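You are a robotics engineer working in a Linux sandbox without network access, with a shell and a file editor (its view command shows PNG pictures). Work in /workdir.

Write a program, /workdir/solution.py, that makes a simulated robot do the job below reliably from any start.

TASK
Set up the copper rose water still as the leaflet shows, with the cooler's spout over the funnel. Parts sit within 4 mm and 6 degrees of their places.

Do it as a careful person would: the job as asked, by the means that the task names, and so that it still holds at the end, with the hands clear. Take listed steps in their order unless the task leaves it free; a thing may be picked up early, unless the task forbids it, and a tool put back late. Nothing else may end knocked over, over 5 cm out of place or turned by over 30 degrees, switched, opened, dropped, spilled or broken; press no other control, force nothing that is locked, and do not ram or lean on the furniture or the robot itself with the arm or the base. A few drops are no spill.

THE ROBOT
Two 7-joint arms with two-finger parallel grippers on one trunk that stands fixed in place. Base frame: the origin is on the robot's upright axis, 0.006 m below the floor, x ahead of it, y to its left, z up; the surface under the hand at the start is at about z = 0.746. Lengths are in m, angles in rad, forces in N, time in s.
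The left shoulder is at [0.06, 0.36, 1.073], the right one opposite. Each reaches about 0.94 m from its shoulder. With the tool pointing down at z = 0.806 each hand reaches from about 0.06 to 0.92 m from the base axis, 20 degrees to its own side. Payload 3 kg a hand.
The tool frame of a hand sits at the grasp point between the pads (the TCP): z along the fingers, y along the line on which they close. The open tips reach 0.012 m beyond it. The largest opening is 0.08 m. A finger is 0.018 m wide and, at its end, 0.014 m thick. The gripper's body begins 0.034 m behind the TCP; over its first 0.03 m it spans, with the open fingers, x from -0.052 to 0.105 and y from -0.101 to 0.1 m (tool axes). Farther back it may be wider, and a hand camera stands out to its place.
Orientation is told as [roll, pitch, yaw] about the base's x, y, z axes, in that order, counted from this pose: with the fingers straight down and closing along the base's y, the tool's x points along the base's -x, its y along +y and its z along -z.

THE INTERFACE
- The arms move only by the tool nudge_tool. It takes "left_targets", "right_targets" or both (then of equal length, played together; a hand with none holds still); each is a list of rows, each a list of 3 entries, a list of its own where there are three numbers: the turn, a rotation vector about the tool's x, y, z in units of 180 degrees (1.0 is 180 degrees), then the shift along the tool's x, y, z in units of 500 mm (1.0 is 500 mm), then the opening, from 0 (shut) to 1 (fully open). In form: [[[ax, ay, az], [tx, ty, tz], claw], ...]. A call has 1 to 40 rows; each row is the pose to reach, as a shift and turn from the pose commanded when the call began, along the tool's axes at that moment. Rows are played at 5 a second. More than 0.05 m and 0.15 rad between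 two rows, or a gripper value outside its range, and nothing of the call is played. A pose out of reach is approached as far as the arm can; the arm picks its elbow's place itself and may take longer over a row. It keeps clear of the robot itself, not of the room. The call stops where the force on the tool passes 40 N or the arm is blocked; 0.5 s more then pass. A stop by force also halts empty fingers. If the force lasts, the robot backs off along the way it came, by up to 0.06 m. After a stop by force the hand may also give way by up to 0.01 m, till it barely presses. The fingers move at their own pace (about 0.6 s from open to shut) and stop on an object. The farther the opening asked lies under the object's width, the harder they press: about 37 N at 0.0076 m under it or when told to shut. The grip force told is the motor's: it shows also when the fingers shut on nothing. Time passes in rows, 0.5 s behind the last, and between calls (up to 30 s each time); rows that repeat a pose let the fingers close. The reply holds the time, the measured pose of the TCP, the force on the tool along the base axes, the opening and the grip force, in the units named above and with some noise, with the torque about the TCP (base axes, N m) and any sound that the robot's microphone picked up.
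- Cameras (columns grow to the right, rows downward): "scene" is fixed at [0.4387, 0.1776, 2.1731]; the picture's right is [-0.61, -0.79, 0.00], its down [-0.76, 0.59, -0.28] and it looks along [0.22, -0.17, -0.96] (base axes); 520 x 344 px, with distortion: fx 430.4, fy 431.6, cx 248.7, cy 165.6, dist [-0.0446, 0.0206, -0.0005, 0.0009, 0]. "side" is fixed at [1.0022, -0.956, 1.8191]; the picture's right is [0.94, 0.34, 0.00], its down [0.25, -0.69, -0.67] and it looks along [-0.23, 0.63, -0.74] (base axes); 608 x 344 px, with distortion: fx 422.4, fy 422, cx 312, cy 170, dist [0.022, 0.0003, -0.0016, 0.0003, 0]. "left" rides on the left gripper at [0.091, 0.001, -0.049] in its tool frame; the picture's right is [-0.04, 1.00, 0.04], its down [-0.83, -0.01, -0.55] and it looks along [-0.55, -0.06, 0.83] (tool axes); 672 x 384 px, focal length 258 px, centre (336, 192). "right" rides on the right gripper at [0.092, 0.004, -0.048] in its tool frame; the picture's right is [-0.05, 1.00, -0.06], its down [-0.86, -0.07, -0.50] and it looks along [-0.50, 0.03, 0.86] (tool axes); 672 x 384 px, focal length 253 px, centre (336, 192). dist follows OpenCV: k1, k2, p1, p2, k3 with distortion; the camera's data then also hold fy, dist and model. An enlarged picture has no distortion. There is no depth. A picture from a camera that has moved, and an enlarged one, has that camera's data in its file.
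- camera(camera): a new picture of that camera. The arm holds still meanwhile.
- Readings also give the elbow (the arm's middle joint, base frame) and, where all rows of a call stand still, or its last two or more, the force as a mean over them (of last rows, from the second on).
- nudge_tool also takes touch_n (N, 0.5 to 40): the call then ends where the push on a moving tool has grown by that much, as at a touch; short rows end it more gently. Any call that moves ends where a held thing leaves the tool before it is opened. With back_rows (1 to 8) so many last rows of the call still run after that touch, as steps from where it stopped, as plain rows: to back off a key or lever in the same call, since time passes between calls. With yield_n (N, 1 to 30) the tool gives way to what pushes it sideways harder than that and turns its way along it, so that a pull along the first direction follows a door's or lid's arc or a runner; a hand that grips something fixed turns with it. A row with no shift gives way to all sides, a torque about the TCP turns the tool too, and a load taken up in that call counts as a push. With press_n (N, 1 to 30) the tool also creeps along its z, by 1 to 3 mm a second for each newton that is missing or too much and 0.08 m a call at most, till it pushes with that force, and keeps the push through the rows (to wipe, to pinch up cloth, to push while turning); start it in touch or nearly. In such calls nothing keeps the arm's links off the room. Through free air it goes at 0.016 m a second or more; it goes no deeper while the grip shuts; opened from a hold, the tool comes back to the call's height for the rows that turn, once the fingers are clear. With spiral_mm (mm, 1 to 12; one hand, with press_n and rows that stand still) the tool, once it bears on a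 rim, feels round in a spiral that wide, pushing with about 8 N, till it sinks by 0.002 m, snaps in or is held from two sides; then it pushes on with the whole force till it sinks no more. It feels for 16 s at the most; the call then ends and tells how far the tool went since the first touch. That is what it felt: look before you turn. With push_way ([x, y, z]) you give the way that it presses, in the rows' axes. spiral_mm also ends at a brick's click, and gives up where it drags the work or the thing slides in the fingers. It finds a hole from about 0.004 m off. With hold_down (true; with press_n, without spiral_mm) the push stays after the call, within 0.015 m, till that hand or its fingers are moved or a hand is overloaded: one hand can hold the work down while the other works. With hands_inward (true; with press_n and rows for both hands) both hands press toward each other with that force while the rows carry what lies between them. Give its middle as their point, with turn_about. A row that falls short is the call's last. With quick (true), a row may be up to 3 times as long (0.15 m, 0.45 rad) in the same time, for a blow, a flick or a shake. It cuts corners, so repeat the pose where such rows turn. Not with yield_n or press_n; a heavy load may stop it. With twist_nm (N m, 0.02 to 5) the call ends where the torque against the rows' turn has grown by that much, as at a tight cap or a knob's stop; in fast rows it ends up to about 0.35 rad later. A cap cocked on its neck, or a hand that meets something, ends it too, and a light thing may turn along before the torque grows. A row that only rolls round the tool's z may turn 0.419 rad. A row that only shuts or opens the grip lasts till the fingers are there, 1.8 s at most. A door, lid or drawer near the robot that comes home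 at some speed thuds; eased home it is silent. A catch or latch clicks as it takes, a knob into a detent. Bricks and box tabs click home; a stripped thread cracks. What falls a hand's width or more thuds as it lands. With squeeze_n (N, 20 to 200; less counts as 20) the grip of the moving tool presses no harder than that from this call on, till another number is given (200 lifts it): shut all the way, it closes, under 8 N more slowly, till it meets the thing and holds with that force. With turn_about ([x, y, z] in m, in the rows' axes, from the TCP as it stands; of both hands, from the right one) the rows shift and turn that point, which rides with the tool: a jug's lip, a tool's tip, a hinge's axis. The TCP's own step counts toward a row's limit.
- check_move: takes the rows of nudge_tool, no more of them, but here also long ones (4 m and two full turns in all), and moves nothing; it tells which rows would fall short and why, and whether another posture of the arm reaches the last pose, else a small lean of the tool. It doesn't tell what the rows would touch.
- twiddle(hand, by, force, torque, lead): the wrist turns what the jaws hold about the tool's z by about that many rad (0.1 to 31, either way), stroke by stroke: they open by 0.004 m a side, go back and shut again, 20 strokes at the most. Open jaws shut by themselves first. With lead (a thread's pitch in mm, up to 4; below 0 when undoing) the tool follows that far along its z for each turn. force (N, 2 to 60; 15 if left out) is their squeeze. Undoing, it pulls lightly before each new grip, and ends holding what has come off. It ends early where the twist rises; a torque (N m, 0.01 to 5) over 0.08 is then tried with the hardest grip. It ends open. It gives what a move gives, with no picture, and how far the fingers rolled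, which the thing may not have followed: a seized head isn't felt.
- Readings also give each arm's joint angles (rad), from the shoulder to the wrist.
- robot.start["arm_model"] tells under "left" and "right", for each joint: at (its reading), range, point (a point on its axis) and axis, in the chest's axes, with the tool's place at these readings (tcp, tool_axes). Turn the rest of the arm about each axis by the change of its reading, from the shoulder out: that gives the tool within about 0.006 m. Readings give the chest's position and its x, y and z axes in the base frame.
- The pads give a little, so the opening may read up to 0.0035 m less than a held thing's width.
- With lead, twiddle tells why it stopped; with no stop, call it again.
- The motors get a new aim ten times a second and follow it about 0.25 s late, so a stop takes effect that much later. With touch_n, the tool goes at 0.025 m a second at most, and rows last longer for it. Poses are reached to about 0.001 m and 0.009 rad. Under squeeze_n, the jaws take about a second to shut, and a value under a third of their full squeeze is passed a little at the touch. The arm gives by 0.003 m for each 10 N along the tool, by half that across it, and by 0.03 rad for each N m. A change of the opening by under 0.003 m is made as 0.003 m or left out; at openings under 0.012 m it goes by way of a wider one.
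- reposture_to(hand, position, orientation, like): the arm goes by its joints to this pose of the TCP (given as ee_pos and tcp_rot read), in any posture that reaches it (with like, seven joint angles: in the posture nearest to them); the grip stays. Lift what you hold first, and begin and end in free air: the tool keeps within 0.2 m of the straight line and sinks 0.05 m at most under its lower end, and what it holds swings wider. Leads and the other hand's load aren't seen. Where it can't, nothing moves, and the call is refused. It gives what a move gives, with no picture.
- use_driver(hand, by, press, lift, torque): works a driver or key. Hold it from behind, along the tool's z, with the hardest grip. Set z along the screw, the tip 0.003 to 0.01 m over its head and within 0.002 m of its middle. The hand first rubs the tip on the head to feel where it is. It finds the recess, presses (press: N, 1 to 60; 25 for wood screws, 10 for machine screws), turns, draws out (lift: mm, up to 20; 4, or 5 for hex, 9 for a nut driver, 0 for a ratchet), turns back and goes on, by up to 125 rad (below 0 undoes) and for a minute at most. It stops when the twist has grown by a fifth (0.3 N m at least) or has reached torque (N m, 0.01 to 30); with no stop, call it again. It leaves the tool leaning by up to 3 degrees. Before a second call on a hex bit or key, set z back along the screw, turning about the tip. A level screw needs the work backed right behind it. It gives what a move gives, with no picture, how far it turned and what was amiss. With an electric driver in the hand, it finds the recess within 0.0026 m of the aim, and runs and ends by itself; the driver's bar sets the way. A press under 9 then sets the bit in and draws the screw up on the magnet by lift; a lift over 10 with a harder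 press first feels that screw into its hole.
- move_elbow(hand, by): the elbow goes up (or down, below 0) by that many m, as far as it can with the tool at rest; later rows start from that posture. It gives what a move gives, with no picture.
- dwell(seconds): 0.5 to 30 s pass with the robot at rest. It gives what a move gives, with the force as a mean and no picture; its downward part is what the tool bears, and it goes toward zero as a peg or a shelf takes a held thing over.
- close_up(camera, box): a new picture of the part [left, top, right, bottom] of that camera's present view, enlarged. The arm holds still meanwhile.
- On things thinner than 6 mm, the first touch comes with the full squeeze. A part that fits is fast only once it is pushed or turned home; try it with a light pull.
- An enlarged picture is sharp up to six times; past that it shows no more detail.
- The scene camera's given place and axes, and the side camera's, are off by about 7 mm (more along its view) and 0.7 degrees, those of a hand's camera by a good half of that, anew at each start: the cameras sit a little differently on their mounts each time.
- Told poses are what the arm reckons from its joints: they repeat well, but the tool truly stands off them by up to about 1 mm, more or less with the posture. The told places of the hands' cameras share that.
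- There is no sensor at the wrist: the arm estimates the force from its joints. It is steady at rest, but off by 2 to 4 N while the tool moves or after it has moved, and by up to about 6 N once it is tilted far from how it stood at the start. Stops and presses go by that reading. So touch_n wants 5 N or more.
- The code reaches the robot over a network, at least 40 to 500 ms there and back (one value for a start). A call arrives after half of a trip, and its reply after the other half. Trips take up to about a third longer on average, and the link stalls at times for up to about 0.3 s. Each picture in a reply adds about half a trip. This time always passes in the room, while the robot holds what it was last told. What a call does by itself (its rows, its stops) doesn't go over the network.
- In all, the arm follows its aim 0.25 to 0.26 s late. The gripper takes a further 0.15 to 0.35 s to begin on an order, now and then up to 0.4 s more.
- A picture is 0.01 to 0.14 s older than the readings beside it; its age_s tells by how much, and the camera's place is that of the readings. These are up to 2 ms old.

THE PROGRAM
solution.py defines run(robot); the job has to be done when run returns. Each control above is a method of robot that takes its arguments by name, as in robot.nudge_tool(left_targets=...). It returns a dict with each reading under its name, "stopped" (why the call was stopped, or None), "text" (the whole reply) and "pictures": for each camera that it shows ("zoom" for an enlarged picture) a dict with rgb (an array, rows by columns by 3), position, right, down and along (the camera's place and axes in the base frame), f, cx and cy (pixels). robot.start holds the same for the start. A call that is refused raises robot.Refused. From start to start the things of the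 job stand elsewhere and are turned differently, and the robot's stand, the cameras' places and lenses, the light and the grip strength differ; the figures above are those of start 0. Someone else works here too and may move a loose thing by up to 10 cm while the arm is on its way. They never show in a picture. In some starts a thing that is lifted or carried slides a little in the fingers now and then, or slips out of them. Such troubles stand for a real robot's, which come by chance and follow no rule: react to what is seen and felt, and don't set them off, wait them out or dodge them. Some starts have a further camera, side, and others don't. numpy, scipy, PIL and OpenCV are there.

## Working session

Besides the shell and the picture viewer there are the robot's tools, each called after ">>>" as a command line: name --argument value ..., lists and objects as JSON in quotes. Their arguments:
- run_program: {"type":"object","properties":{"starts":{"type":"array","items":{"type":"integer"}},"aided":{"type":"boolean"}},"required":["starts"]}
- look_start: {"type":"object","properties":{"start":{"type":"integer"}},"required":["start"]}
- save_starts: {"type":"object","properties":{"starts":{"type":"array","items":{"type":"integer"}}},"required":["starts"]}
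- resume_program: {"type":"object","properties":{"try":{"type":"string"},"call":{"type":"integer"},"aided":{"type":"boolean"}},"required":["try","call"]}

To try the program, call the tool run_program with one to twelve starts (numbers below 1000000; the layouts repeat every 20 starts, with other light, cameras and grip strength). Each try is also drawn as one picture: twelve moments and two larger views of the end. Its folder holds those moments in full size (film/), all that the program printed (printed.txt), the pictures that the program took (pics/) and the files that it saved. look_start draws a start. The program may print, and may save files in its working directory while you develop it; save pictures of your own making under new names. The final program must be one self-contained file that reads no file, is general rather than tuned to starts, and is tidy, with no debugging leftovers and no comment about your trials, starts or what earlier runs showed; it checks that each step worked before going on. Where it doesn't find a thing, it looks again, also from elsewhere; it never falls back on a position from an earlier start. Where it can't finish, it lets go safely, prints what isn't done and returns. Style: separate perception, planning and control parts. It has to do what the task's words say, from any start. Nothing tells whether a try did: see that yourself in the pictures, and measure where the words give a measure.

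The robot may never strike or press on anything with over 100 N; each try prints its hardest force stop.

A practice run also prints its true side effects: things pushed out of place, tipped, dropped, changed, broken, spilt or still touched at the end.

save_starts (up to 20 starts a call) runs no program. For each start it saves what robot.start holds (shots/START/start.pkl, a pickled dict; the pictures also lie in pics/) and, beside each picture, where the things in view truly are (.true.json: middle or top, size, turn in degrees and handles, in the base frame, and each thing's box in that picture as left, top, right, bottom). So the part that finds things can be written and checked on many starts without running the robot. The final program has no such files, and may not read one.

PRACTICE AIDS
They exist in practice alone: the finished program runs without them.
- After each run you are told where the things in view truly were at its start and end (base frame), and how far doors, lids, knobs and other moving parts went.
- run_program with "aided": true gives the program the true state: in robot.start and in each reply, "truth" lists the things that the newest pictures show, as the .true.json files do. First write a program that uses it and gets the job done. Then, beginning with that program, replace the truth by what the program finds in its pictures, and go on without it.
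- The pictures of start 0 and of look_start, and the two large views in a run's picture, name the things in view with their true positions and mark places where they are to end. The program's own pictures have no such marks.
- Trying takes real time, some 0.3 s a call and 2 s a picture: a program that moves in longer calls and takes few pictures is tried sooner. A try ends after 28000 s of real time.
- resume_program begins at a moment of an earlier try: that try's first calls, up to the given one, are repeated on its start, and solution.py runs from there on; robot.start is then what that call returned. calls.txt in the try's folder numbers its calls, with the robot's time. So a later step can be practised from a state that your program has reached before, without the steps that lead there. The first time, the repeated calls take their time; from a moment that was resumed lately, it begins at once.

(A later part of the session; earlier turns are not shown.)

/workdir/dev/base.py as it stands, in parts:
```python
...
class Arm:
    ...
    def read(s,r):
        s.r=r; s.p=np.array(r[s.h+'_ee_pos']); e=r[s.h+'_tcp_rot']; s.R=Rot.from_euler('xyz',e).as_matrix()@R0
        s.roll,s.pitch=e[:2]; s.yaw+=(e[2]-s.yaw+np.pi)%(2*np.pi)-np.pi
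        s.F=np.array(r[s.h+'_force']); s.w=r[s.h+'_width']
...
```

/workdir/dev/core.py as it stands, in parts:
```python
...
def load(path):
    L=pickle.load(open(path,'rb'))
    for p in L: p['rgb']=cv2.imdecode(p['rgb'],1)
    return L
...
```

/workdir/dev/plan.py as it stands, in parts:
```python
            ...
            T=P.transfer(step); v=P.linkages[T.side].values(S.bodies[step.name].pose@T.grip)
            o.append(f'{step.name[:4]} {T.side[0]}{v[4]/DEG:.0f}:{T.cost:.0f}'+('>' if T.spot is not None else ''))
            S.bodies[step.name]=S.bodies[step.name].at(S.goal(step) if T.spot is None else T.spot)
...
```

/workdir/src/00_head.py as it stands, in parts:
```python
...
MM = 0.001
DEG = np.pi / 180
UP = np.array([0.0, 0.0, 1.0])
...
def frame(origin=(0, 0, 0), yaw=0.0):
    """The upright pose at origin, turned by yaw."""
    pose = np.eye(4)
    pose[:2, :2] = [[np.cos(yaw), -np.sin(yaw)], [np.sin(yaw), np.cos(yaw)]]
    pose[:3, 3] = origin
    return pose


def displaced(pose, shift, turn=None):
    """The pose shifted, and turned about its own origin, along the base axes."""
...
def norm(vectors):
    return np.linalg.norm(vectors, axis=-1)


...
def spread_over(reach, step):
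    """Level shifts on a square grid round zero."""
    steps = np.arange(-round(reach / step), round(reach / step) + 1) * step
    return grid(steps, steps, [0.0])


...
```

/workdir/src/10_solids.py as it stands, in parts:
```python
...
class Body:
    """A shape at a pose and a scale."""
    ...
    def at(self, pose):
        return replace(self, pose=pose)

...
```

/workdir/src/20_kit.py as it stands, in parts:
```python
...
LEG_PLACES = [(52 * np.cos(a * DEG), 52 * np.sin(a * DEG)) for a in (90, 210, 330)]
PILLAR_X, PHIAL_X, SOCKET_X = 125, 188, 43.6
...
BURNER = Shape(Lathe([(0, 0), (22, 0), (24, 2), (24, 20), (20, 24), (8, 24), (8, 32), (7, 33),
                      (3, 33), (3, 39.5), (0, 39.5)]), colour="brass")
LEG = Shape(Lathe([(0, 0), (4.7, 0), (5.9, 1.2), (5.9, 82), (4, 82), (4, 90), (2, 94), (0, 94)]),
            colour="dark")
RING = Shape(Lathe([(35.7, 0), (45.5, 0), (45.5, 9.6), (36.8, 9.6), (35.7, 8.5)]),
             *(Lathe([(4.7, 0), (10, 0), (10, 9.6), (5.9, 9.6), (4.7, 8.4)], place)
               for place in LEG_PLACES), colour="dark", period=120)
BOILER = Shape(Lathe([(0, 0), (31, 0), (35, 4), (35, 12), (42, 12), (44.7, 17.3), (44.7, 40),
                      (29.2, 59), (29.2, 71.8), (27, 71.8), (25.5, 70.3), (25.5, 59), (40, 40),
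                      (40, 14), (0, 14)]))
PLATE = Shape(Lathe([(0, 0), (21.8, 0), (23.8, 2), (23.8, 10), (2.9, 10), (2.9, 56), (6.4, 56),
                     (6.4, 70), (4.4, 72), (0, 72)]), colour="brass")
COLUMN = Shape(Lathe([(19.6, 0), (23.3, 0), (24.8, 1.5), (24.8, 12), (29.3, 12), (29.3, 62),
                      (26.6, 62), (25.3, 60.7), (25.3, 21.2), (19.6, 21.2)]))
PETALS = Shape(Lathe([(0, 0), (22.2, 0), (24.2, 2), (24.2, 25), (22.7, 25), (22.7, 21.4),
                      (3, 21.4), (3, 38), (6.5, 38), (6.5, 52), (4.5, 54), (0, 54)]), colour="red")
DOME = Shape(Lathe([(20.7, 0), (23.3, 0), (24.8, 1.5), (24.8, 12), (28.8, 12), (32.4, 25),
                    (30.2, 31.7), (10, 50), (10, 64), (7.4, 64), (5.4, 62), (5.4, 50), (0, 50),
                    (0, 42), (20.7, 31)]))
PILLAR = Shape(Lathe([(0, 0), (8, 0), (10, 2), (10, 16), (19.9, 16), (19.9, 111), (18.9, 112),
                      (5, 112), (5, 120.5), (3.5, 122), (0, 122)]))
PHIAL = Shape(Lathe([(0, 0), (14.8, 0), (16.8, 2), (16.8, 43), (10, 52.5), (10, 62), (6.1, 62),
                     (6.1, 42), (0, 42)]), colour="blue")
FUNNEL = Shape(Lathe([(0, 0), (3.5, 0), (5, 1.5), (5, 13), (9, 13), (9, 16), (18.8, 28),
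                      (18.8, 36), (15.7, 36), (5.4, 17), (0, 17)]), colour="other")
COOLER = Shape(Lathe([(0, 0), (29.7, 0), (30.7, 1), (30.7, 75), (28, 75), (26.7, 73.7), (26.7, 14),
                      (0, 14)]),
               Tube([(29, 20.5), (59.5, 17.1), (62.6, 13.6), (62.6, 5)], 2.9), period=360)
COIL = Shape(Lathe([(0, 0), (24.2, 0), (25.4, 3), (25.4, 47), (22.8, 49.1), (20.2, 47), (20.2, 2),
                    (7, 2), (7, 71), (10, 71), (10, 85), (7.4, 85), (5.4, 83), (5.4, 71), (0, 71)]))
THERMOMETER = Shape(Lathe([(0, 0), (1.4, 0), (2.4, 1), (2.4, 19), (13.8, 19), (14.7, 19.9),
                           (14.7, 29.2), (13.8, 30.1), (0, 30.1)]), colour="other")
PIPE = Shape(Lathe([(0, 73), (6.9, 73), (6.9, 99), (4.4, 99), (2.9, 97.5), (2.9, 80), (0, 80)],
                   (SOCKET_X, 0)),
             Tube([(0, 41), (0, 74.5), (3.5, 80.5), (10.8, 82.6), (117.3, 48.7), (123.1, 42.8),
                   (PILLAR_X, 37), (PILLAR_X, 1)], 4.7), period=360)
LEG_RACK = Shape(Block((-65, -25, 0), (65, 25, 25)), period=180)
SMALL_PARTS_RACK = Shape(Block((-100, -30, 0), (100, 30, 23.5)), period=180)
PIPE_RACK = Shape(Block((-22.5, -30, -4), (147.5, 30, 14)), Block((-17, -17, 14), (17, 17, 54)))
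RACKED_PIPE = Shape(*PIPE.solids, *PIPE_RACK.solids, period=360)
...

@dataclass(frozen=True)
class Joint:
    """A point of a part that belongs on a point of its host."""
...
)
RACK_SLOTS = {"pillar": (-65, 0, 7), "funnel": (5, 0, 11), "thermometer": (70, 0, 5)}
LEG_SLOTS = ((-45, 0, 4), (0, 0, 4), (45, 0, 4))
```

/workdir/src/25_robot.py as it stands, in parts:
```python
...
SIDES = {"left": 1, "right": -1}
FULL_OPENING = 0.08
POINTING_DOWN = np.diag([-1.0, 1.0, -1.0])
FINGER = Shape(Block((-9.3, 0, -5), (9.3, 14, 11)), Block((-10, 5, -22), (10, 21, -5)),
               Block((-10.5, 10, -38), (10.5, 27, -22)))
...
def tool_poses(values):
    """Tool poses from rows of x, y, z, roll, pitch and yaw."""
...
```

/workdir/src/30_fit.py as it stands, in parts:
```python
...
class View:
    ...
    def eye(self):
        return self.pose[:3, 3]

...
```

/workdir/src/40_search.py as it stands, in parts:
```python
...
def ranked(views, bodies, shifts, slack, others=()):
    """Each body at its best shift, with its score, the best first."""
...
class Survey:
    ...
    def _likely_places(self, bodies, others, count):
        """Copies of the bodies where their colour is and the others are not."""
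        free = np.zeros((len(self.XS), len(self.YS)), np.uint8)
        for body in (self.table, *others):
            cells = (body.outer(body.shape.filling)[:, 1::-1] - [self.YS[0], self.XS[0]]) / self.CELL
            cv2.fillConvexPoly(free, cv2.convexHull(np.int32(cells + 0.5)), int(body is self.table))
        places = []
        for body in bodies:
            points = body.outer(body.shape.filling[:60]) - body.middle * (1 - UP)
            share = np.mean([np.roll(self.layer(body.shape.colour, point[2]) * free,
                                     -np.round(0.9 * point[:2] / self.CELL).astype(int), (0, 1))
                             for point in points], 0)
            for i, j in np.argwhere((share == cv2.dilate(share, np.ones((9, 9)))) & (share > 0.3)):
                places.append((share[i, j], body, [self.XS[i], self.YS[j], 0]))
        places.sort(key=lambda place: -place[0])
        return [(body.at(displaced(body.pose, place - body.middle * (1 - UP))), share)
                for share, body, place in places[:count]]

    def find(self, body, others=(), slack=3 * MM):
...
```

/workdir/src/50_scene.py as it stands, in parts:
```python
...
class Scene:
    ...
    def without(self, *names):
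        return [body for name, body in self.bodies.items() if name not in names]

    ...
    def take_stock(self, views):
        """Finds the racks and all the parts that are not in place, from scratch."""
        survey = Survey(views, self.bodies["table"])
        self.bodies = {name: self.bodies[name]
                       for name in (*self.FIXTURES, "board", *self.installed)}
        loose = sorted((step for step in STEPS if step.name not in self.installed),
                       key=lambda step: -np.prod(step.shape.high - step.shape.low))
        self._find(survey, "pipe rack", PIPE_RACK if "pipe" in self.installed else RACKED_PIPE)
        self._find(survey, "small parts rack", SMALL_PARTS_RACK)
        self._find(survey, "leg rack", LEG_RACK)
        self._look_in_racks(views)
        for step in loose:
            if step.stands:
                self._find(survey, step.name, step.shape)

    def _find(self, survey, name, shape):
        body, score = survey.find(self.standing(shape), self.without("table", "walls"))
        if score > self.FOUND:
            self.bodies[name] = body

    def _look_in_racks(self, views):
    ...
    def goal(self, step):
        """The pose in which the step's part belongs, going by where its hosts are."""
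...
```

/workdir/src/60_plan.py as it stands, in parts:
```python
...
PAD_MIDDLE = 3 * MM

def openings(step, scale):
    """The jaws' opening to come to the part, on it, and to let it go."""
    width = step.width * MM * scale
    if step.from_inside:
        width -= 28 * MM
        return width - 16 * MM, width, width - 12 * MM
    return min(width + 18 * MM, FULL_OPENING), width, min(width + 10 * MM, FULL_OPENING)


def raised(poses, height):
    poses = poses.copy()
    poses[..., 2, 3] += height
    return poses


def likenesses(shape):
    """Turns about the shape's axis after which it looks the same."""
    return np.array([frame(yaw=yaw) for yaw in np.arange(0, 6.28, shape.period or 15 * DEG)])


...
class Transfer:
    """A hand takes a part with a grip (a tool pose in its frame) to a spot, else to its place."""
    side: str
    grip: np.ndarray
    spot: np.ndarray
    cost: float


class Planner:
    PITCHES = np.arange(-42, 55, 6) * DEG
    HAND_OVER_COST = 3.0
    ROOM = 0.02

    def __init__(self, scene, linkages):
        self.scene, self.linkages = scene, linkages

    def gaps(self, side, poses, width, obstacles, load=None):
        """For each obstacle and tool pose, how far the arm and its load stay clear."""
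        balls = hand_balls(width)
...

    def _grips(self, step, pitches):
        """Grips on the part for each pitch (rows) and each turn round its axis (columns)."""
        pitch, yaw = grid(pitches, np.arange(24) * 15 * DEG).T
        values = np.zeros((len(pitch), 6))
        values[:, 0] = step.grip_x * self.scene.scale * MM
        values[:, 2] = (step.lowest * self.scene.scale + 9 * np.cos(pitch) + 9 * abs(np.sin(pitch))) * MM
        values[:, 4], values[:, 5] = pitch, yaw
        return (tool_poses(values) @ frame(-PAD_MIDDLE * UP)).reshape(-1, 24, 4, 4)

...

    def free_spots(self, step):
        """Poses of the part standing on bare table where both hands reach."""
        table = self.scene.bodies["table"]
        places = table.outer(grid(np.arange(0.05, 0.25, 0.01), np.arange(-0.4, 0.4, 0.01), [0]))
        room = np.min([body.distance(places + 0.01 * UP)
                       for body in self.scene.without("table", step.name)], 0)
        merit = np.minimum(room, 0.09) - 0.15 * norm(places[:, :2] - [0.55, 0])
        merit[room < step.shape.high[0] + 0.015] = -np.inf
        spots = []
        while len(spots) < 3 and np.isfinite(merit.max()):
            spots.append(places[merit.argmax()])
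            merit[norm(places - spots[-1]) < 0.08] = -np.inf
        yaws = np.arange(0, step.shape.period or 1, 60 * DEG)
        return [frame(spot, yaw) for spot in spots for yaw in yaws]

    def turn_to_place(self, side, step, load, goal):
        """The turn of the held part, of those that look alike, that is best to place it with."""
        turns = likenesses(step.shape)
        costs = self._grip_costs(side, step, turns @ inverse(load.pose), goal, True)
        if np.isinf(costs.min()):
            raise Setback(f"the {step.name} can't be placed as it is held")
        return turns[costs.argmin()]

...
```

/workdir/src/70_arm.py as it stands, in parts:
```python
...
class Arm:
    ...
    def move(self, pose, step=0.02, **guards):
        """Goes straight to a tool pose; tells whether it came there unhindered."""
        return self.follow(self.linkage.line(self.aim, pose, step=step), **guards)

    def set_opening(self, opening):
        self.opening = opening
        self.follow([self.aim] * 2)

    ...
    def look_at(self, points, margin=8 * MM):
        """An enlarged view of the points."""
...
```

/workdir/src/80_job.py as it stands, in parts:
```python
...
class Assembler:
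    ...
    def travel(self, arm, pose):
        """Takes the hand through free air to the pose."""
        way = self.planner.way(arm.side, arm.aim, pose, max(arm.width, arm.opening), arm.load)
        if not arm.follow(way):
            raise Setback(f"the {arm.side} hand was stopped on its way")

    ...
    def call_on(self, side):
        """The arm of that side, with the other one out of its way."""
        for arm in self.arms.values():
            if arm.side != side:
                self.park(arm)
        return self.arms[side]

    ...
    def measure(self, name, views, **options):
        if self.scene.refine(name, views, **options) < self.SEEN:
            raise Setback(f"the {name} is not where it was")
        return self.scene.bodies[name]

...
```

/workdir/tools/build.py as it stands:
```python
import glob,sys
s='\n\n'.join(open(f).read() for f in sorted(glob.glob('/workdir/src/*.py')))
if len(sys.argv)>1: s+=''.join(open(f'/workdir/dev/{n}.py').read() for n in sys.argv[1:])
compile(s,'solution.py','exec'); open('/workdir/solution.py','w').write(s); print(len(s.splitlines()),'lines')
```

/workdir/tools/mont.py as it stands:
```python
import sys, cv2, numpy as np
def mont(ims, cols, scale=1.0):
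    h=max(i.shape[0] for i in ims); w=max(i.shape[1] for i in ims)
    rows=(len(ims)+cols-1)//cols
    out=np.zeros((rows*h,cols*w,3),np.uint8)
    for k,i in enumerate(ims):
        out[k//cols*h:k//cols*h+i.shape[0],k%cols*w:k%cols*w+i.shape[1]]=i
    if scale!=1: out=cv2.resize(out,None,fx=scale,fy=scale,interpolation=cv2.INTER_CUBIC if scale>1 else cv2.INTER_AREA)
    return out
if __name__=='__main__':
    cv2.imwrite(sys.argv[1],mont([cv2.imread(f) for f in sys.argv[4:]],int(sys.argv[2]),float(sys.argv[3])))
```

View /workdir/pics/m.png

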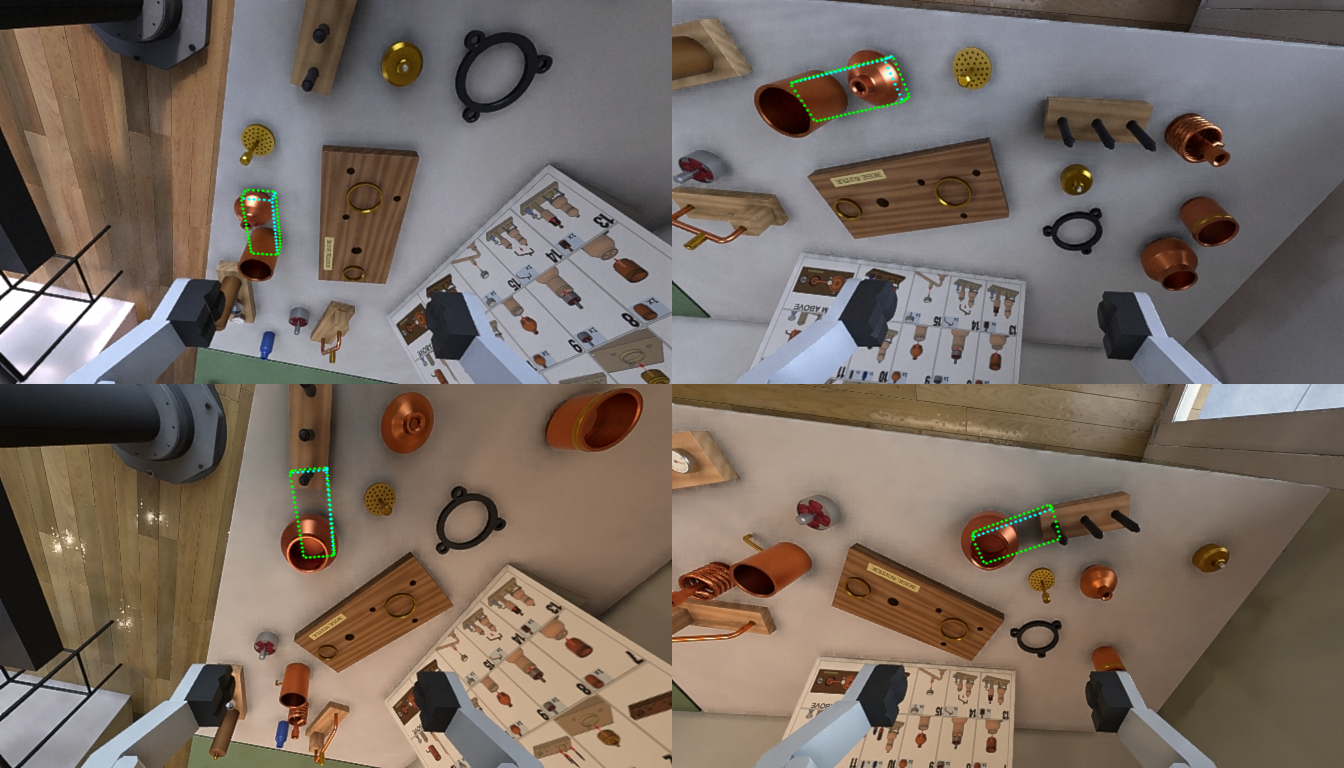

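>>> save_starts --starts '[20,35,38,1018]'

```text
shots/20: start.pkl, pics/000_scene.true.json, pics/000_right.true.json, pics/000_left.true.json, pics/000_side.true.json
shots/35: start.pkl, pics/000_scene.true.json, pics/000_right.true.json, pics/000_left.true.json, pics/000_side.true.json
shots/38: start.pkl, pics/000_scene.true.json, pics/000_right.true.json, pics/000_left.true.json, pics/000_side.true.json
shots/1018: start.pkl, pics/000_scene.true.json, pics/000_right.true.json, pics/000_left.true.json, pics/000_side.true.json
```

```bash
cd /workdir && python - <<'E'
import json
for a,b in((0,20),(15,35),(18,38),(18,1018)):
    for s in(a,b):
        T=json.load(open(f'shots/{s}/pics/000_scene.true.json'))['things']
        print(s,[(t['name'][-4:],t['centre'],t['yaw'],t['size'][2]) for t in T if t['name'] in('tripod ring','swan neck pipe','wooden pillar')])
E
cat > dev/x.py <<'E'

def _run(robot):
    import sys
    A=Assembler(robot); S=A.scene
    S.scale,S.level,b=pickle.load(open('/workdir/dev/scene10.pkl','rb')); S.bodies.update({k:Body(globals()[n],p,s) for k,(n,p,s) in b.items()})
    B=pickle.load(open('/workdir/dev/boards.pkl','rb'))
    for h,a in A.arms.items(): a.mount=B[10,h][0]
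    arm=A.call_on('right'); bd=S.bodies['board']
    T=tool_poses([*(bd.origin+[0,0,0.0135]),0,0.1,-3.0])[0]
    arm.opening=0.07; A.travel(arm,raised(T,0.08)); A.measure('board',[arm.look_at(bd.corners)])
    arm.move(T,0.005,touch_n=8); arm.set_opening(0)
    print(arm.width,arm.move(displaced(T,[-0.02,0,0]),0.002,touch_n=15),arm.force)
    arm.set_opening(0.07); arm.move(raised(arm.aim,0.08))
    v=arm.look_at(bd.corners); print(ranked([v],[bd],spread_over(0.025,MM),MM)[0][0].origin*1e3-bd.origin*1e3)
E
python tools/build.py tail x
```

```text
0 [('ring', [0.849, 0.186, 0.751], -103.0, 0.01), ('llar', [0.883, -0.361, 0.812], 39.0, 0.117), ('pipe', [0.68, 0.136, 0.798], 83.0, 0.096)]
20 [('ring', [0.849, 0.186, 0.751], -103.0, 0.01), ('llar', [0.883, -0.361, 0.812], 39.0, 0.117), ('pipe', [0.68, 0.136, 0.798], 83.0, 0.096)]
15 [('ring', [0.924, 0.166, 0.744], -68.0, 0.009), ('llar', [0.656, -0.2, 0.803], -97.0, 0.114), ('pipe', [0.899, -0.319, 0.789], -70.0, 0.093)]
35 [('ring', [0.924, 0.166, 0.744], -68.0, 0.009), ('llar', [0.656, -0.2, 0.803], -97.0, 0.114), ('pipe', [0.899, -0.319, 0.789], -69.0, 0.093)]
18 [('ring', [0.887, 0.214, 0.754], -99.0, 0.009), ('llar', [0.64, -0.318, 0.815], -17.0, 0.116), ('pipe', [0.848, -0.407, 0.801], 78.0, 0.095)]
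38 [('ring', [0.887, 0.215, 0.754], -99.0, 0.009), ('llar', [0.64, -0.317, 0.815], -17.0, 0.116), ('pipe', [0.848, -0.407, 0.801], 78.0, 0.095)]
18 [('ring', [0.887, 0.214, 0.754], -99.0, 0.009), ('llar', [0.64, -0.318, 0.815], -17.0, 0.116), ('pipe', [0.848, -0.407, 0.801], 78.0, 0.095)]
1018 [('ring', [0.887, 0.215, 0.754], -99.0, 0.009), ('llar', [0.64, -0.317, 0.815], -17.0, 0.116), ('pipe', [0.848, -0.407, 0.801], 78.0, 0.095)]
1512 lines
```

>>> run_program --starts '[10]' --aided true

```text
start 10: the program ran to its end; ended at 28 s after 10 calls; force stops 0; side effects: none; picture: runs/014_start10/film.png
truly, at the start (base frame, m): spirit burner middle [0.691, 0.407, 0.76], turned -110.0 degrees; tripod leg middle [0.901, -0.324, 0.79], turned 102.0 degrees; tripod leg middle [0.894, -0.281, 0.79], turned 98.0 degrees; tripod leg middle [0.887, -0.237, 0.79], turned -141.0 degrees; tripod ring middle [0.771, 0.278, 0.745], turned -95.0 degrees; copper boiler middle [0.852, 0.42, 0.775], turned -51.0 degrees; sieve plate middle [0.601, 0.082, 0.775], turned -56.0 degrees; copper column middle [0.673, 0.184, 0.771], turned -51.0 degrees; petal sieve middle [0.614, 0.369, 0.767], turned -74.0 degrees; copper dome middle [0.616, -0.04, 0.772], turned -137.0 degrees; wooden pillar middle [0.637, -0.386, 0.808], turned 78.0 degrees; blue phial middle [0.746, -0.447, 0.771], turned -90.0 degrees; small funnel middle [0.652, -0.319, 0.769], turned -150.0 degrees; copper cooler middle [0.637, -0.134, 0.777], turned -93.0 degrees; cooling coil middle [0.797, -0.27, 0.782], turned -43.0 degrees; swan neck pipe middle [0.578, 0.234, 0.793], turned -99.0 degrees
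truly, at the end (base frame, m): spirit burner middle [0.691, 0.407, 0.76], turned -110.0 degrees; tripod leg middle [0.901, -0.324, 0.79], turned 102.0 degrees; tripod leg middle [0.894, -0.281, 0.79], turned 98.0 degrees; tripod leg middle [0.887, -0.237, 0.79], turned -141.0 degrees; tripod ring middle [0.771, 0.278, 0.745], turned -95.0 degrees; copper boiler middle [0.852, 0.42, 0.775], turned -51.0 degrees; sieve plate middle [0.601, 0.082, 0.775], turned -56.0 degrees; copper column middle [0.673, 0.184, 0.771], turned -51.0 degrees; petal sieve middle [0.614, 0.369, 0.767], turned -74.0 degrees; copper dome middle [0.616, -0.04, 0.772], turned -137.0 degrees; wooden pillar middle [0.637, -0.386, 0.808], turned 78.0 degrees; blue phial middle [0.746, -0.447, 0.771], turned -90.0 degrees; small funnel middle [0.652, -0.319, 0.769], turned -150.0 degrees; copper cooler middle [0.637, -0.134, 0.777], turned -93.0 degrees; cooling coil middle [0.797, -0.27, 0.782], turned -43.0 degrees; swan neck pipe middle [0.578, 0.234, 0.793], turned -99.0 degrees
0.0561 True [2.7 0.8 0.6]
[-10.   0.   0.]
```

```bash
cd /workdir && cut -c1-170 runs/014_start10/log.txt; ls runs/014_start10/pics; python tools/mont.py pics/m.png 2 1 runs/014_start10/pics/*zoom*.png
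```

```text
   2      mv c1 t4 l n17  [ 420.4  329.9 1079.8] [0. 0. 0.] F [ 0.1 -1.7  0.1] w 80.0 q [ 0.1 -0.6 -0.   2.6 -0.   1.1  0.1] 
   4      mv c2 t9 r n21  [717.5 -57.5 983.8] [  0.    3.7 125.5] F [-0.8 -0.7  0.9] w 70.1 q [ 0.2  0.7  0.4  1.4 -0.3  1.1 -1.6] 
   7      mv c3 t14 r n20  [755.   30.1 855. ] [   0.     5.7 -172.1] F [-1.7 -1.2  1.7] w 70.1 q [ 0.2  1.1  0.5  1.  -0.5  1.  -2.6] 
   7   fit #0 board 1 q 0.91 d [-0.2  0.7 -0.2] at [766.1 -39.4 754.3] tilt [-0.1  0.1] yaw -80.8
   9      mv c5 t19 r n19 {'touch_n': 8} [755.   29.6 775.7] [   0.     5.7 -172.1] F [-0.9 -0.9  1.6] w 70.1 q [ 0.3  1.2  0.4  0.9 -0.6  1.  -2.5] 
  11      mv c6 t20 r n5  [754.8  29.9 775.6] [   0.     5.7 -172.1] F [-3.6 -0.4  1.8] w 56.1 q [ 0.3  1.2  0.4  0.9 -0.6  1.  -2.6] 
  14      mv c7 t24 r n14 {'touch_n': 15} [736.1  29.4 775.8] [   0.     5.7 -172. ] F [2.7 0.8 0.6] w 56.1 q [ 0.2  1.2  0.4  1.1 -0.6  0.9 -2.5] 
  16      mv c8 t26 r n5  [735.4  29.8 774.9] [   0.     5.7 -172. ] F [-0.3  0.5  1.7] w 70.1 q [ 0.2  1.2  0.4  1.1 -0.6  0.9 -2.5] 
  17      mv c9 t28 r n7  [735.4  29.9 855.1] [   0.     5.7 -172. ] F [-1.9  1.5  0.5] w 70.1 q [ 0.2  1.   0.5  1.2 -0.5  1.  -2.5] 
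  17 end
000_left.json
000_left.png
000_right.json
000_right.png
000_scene.json
000_scene.png
000_side.json
000_side.png
005_zoom.json
005_zoom.png
013_zoom.json
013_zoom.png
```

View /workdir/pics/m.png

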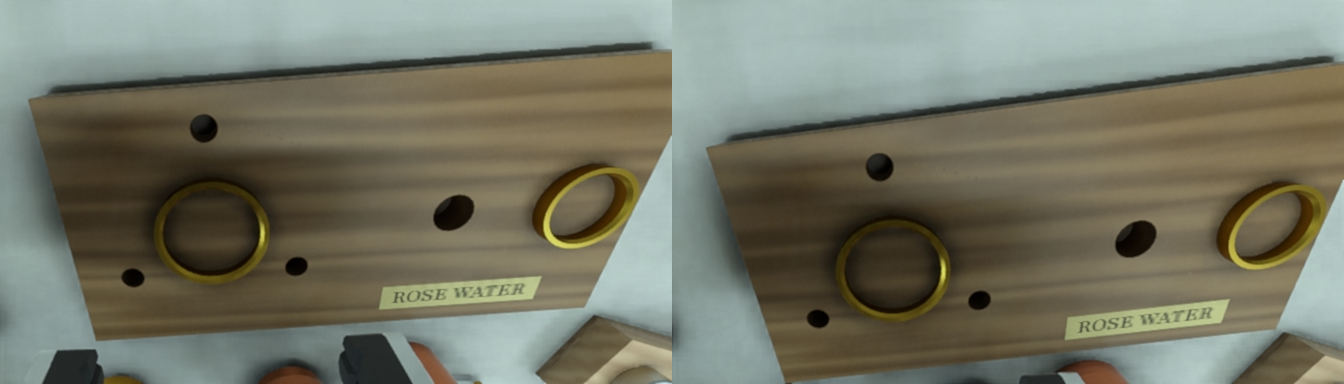

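```bash
cd /workdir
cat > tools/ed.py <<'E'
import glob
def F(n): return glob.glob(f'/workdir/src/{n}_*.py')[0] if str(n).isdigit() else '/workdir/'+n
def sub(n,a,b,count=1):
    s=open(F(n)).read(); assert s.count(a)>=1 and (count==0 or s.count(a)==count),(n,a,s.count(a)); open(F(n),'w').write(s.replace(a,b))
def cut(n,a,b,new):
    """replace from the start of a up to (not including) b"""
    s=open(F(n)).read(); i=s.index(a); j=len(s) if b is None else s.index(b,i); open(F(n),'w').write(s[:i]+new+s[j:])
E
PYTHONPATH=tools python - <<'E'
from ed import *
sub(20,'(40, 14), (0, 14)]))','(40, 14), (31, 14), (31, 4), (0, 4)]))')
cut(20,'@dataclass(frozen=True)\nclass Step:','RACK_SLOTS','''def all_round(x=0):
    return tuple((x, 0, yaw) for yaw in range(0, 360, 10))


def round_ring(radius, angles, yaws):
    return tuple((radius * np.cos(angle * DEG), radius * np.sin(angle * DEG), angle + yaw)
                 for angle in angles for yaw in yaws)


@dataclass(frozen=True)
class Hold:
    """A way to grip a part, with the jaws closing level."""
    width: float
    lowest: float                # how far down the part the fingertips may come
    places: tuple = all_round()  # x and y on the part, and the tool's yaw in degrees
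    play: float = 10             # by how much the jaws part from it to let go
    from_inside: bool = False
    cost: float = 0


@dataclass(frozen=True)
class Step:
    """A part and how it is put in place."""
    name: str
    shape: Shape
    joints: list
    depth: float              # how far it goes into or over its hosts
    holds: list
    standing_cost: float = 3  # how unwelcome it is to stand it on the table for a new grip
    fall: float = 0           # how far over its seat it is let go, where the fingers can't follow


LEGS = ("first leg", "second leg", "third leg")
STEPS = (
    Step("burner", BURNER, [Joint("board", (0, 0, 0))], 7, [Hold(48, 8.5), Hold(16, 25, cost=2)]),
    *(Step(name, LEG, [Joint("board", (*place, -16))], 16, [Hold(11.8, 62)], standing_cost=9)
      for name, place in zip(LEGS, LEG_PLACES)),
    Step("ring", RING, [Joint(name, (0, 0, 82), (*place, 0)) for name, place in zip(LEGS, LEG_PLACES)],
         12, [Hold(71.4, 2, from_inside=True),
              Hold(9.8, 2, round_ring(40.6, range(0, 360, 15), (-90, 90)), cost=1.5),
              Hold(20, 2, round_ring(56, (90, 210, 330), (-10, 0, 10, 170, 180, 190)), cost=3)]),
    Step("boiler", BOILER, [Joint("ring", (0, 0, -2.4))], 12, [Hold(58.4, 60)]),
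    Step("sieve plate", PLATE, [Joint("boiler", (0, 0, 4))], 68, [Hold(12.8, 61, play=4)], fall=5),
    Step("column", COLUMN, [Joint("boiler", (0, 0, 59.8))], 12, [Hold(58.6, 44)]),
    Step("petal sieve", PETALS, [Joint("column", (0, 0, 21.2))], 41, [Hold(13, 42.5, play=5)]),
    Step("dome", DOME, [Joint("column", (0, 0, 50))], 12, [Hold(20, 51)]),
    Step("phial", PHIAL, [Joint("board", (PHIAL_X, 0, 0))], 7, [Hold(33.6, 29), Hold(20, 53, cost=2)]),
    Step("pillar", PILLAR, [Joint("board", (PILLAR_X, 0, -16))], 16, [Hold(39.8, 92)],
         standing_cost=9),
    Step("funnel", FUNNEL, [Joint("phial", (0, 0, 49))], 13, [Hold(37.6, 23)], standing_cost=12),
    Step("cooler", COOLER, [Joint("pillar", (0, 0, 112))], 10, [Hold(61.4, 55)]),
    Step("coil", COIL, [Joint("cooler", (0, 0, 14))], 61, [Hold(20, 69)]),
    Step("pipe", PIPE, [Joint("dome", (0, 0, 50), (0, 0, 41)),
                        Joint("coil", (0, 0, 73), (PILLAR_X, 0, 1))],
         14, [Hold(13.8, 86, all_round(SOCKET_X)), Hold(9.4, 48, ((85, 0, 0), (85, 0, 180)), cost=3)],
         standing_cost=np.inf),
    Step("thermometer", THERMOMETER, [Joint("pipe", (SOCKET_X, 0, 80))], 19, [Hold(29.4, 21)],
         standing_cost=np.inf),
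)
''')
sub(20,'LEG_SLOTS = ((-45, 0, 4), (0, 0, 4), (45, 0, 4))','LEG_SLOTS = ((-45, 0, 4), (0, 0, 4), (45, 0, 4))\nRACKED = (*LEGS, *RACK_SLOTS, "pipe")')
cut(60,'def openings','def raised','''def openings(hold, scale):
    """The jaws' opening to come to the part, on it, and to let it go."""
    width = hold.width * MM * scale
    if hold.from_inside:
        width -= 2 * FINGERTIP_THICKNESS
        return width - 16 * MM, width, width - hold.play * MM
    return min(width + 18 * MM, FULL_OPENING), width, width + hold.play * MM


''')
sub(25,'FULL_OPENING = 0.08\n','FULL_OPENING = 0.08\nFINGERTIP_THICKNESS = 0.014\n')
sub(60,'shape.period or 15 * DEG','shape.period or 10 * DEG')
sub(60,'    side: str\n','    side: str\n    hold: Hold\n')
cut(60,'    def _grips(','    def free_spots','''    def _grips(self, hold):
        """Tool poses in the part's frame for each pitch (rows) and place (columns)."""
        pitch = self.PITCHES[:, None]
        x, y, yaw = np.transpose(hold.places * np.array([MM * self.scene.scale] * 2 + [DEG]))
        z = (hold.lowest * self.scene.scale + 9 * np.cos(pitch) + 9 * abs(np.sin(pitch))) * MM
        values = np.stack(np.broadcast_arrays(x, y, z, 0, pitch, yaw), -1)
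        grips = tool_poses(values.reshape(-1, 6)) @ frame(-PAD_MIDDLE * UP)
        return grips.reshape(len(pitch), -1, 4, 4)

    def _grip_costs(self, side, step, hold, grips, pose, placing=False):
        """The cost of each grip on the part when it is at the pose."""
        wide, _, released = openings(hold, self.scene.scale)
        pose = raised(pose, placing * step.fall * MM)
        obstacles = [*self.scene.without(step.name), Body(step.shape, pose, self.scene.scale)]
        tools = pose @ grips.reshape(-1, 4, 4)
        costs = self.costs(side, tools, released if placing else wide, obstacles,
                           step.depth * MM + 0.01 if placing else 0.05)
        lean = np.arccos(np.clip(-tools[:, 2, 2], -1, 1)) / (30 * DEG)
        camera_low = tools[:, 2, 0] < 0
        costs += hold.cost / 2 + lean ** 2 * np.where(camera_low, 1.0, 0.5)
        return costs.reshape(grips.shape[:-2])

    def _best_move(self, step, start, spot=None):
        """The best transfer of the part from a pose to a spot, else to its place."""
        end = self.scene.goal(step) if spot is None else spot
        turns = likenesses(step.shape) if step.shape.period else [np.eye(4)]
        moves = []
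        for hold, side in itertools.product(step.holds, SIDES):
            grips = self._grips(hold)
            leaving = np.min([self._grip_costs(side, step, hold, grips, end @ turn, spot is None)
                              for turn in turns], 0)
            costs = self._grip_costs(side, step, hold, grips, start)
            costs += leaving if step.shape.period else leaving.min(1, keepdims=True)
            moves.append(Transfer(side, hold, grips.reshape(-1, 4, 4)[costs.argmin()], spot, costs.min()))
        return min(moves, key=lambda move: move.cost)

    def transfer(self, step):
        """The best next move for the part: to its place, or to a spot to take it anew from."""
        start = self.scene.bodies[step.name].pose
        plans = [self._best_move(step, start)]
        if plans[0].cost > step.standing_cost + self.USUAL_COST:
            for spot in self.free_spots(step):
                move = self._best_move(step, start, spot)
                onward = step.standing_cost + self._best_move(step, spot).cost
                plans.append(replace(move, cost=move.cost + onward))
        return min(plans, key=lambda plan: plan.cost)

''')
sub(60,'HAND_OVER_COST = 3.0','USUAL_COST = 4.0')
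sub(60,'def turn_to_place(self, side, step, load, goal)','def turn_to_place(self, side, step, hold, load, goal)')
sub(60,'self._grip_costs(side, step, turns @','self._grip_costs(side, step, hold, turns @')
sub(60,'''        yaws = np.arange(0, step.shape.period or 1, 60 * DEG)
''','''        yaws = np.arange(0, step.shape.period or 1, 70 * DEG)
''')
cut(50,'        loose = sorted(','    def _find','''        wanted = {step.name: step.shape for step in STEPS
                  if step.name not in (*self.installed, *RACKED)}
        wanted["pipe rack"] = PIPE_RACK if "pipe" in self.installed else RACKED_PIPE
        wanted.update({"small parts rack": SMALL_PARTS_RACK, "leg rack": LEG_RACK})
        for name in sorted(wanted, key=lambda name: -np.prod(wanted[name].high - wanted[name].low)):
            self._find(survey, name, wanted[name])
        self._look_in_racks(views)

''')
sub(40,'''        places.sort(key=lambda place: -place[0])
        return [(body.at(displaced(body.pose, place - body.middle * (1 - UP))), share)
                for share, body, place in places[:count]]
''','''        chosen = []
        for share, body, place in sorted(places, key=lambda place: -place[0])[:10 * count]:
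            body = body.at(displaced(body.pose, place - body.middle * (1 - UP)))
            if sum(norm(other.middle - body.middle) < 0.03 for other, _ in chosen) < count // 3:
                chosen.append((body, share))
        return chosen[:count]
''')
sub('dev/plan.py',"{T.side[0]}{v[4]/DEG:.0f}:","{T.side[0]}{v[4]/DEG:.0f}{\"*\"*step.holds.index(T.hold)}:")
E
rm dev/scene*.pkl; export OMP_NUM_THREADS=1; python dev/plan.py $(seq 0 9) > dev/plan0.out 2>&1 & python dev/plan.py $(seq 10 19) > dev/plan1.out 2>&1; wait; cat dev/plan0.out dev/plan1.out | grep table | awk '{printf "%s:%s/%s ",$1,$(NF-2),$NF}'; echo; cat dev/plan0.out dev/plan1.out | grep -v table | python -c "
import sys,re
for l in sys.stdin: print(*l.split()[:2],*[m[0] for m in re.finditer(r'\w{4} [lr](-?\d+)(\**):(\w+)(>?)',l) if abs(int(m[1]))>30 or m[2] or m[4] or float(m[3])>6.5]) if l[0].isdigit() else print(l)"
```

```text
0:24/2.3 1:24/1.7 2:24/2.3 3:24/1.7 4:24/1.8 5:24/2.0 6:24/1.1 7:24/2.7 8:24/2.9 9:24/1.7 10:24/2.9 11:24/3.0 12:24/1.9 13:24/1.7 14:24/4.4 15:24/1.6 16:24/1.7 17:24/1.8 18:24/3.6 19:24/2.1 
0 3 coil l42:6
1 5 burn r12*:6 phia l0:8>
2 3
3 3 firs l36:6
4 9 ring l36*:7 cool l12:7>
5 3
6 3 pipe l-42:inf
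7 5 burn r6:9> peta r42:5 pipe r42:6 ther r36:5
8 4
9 3
10 4
11 11 burn l42*:8 ring l36*:8
12 3 phia r12*:4 pipe r36:4
13 4 burn l-12*:5
14 7 burn r42:6 ring l-42:inf boil l36:4
15 18 ring l36:9 phia l-42:inf pill r48:6 funn l-42:inf cool r6:10> cool r48:6
16 2 peta r36:5 pipe r36:4 ther r36:5
17 3 pipe r36:4 ther r36:5
18 3 firs l-42:inf pipe r48:6
19 2 burn l24*:6 firs l36:5 pipe r48:6
```

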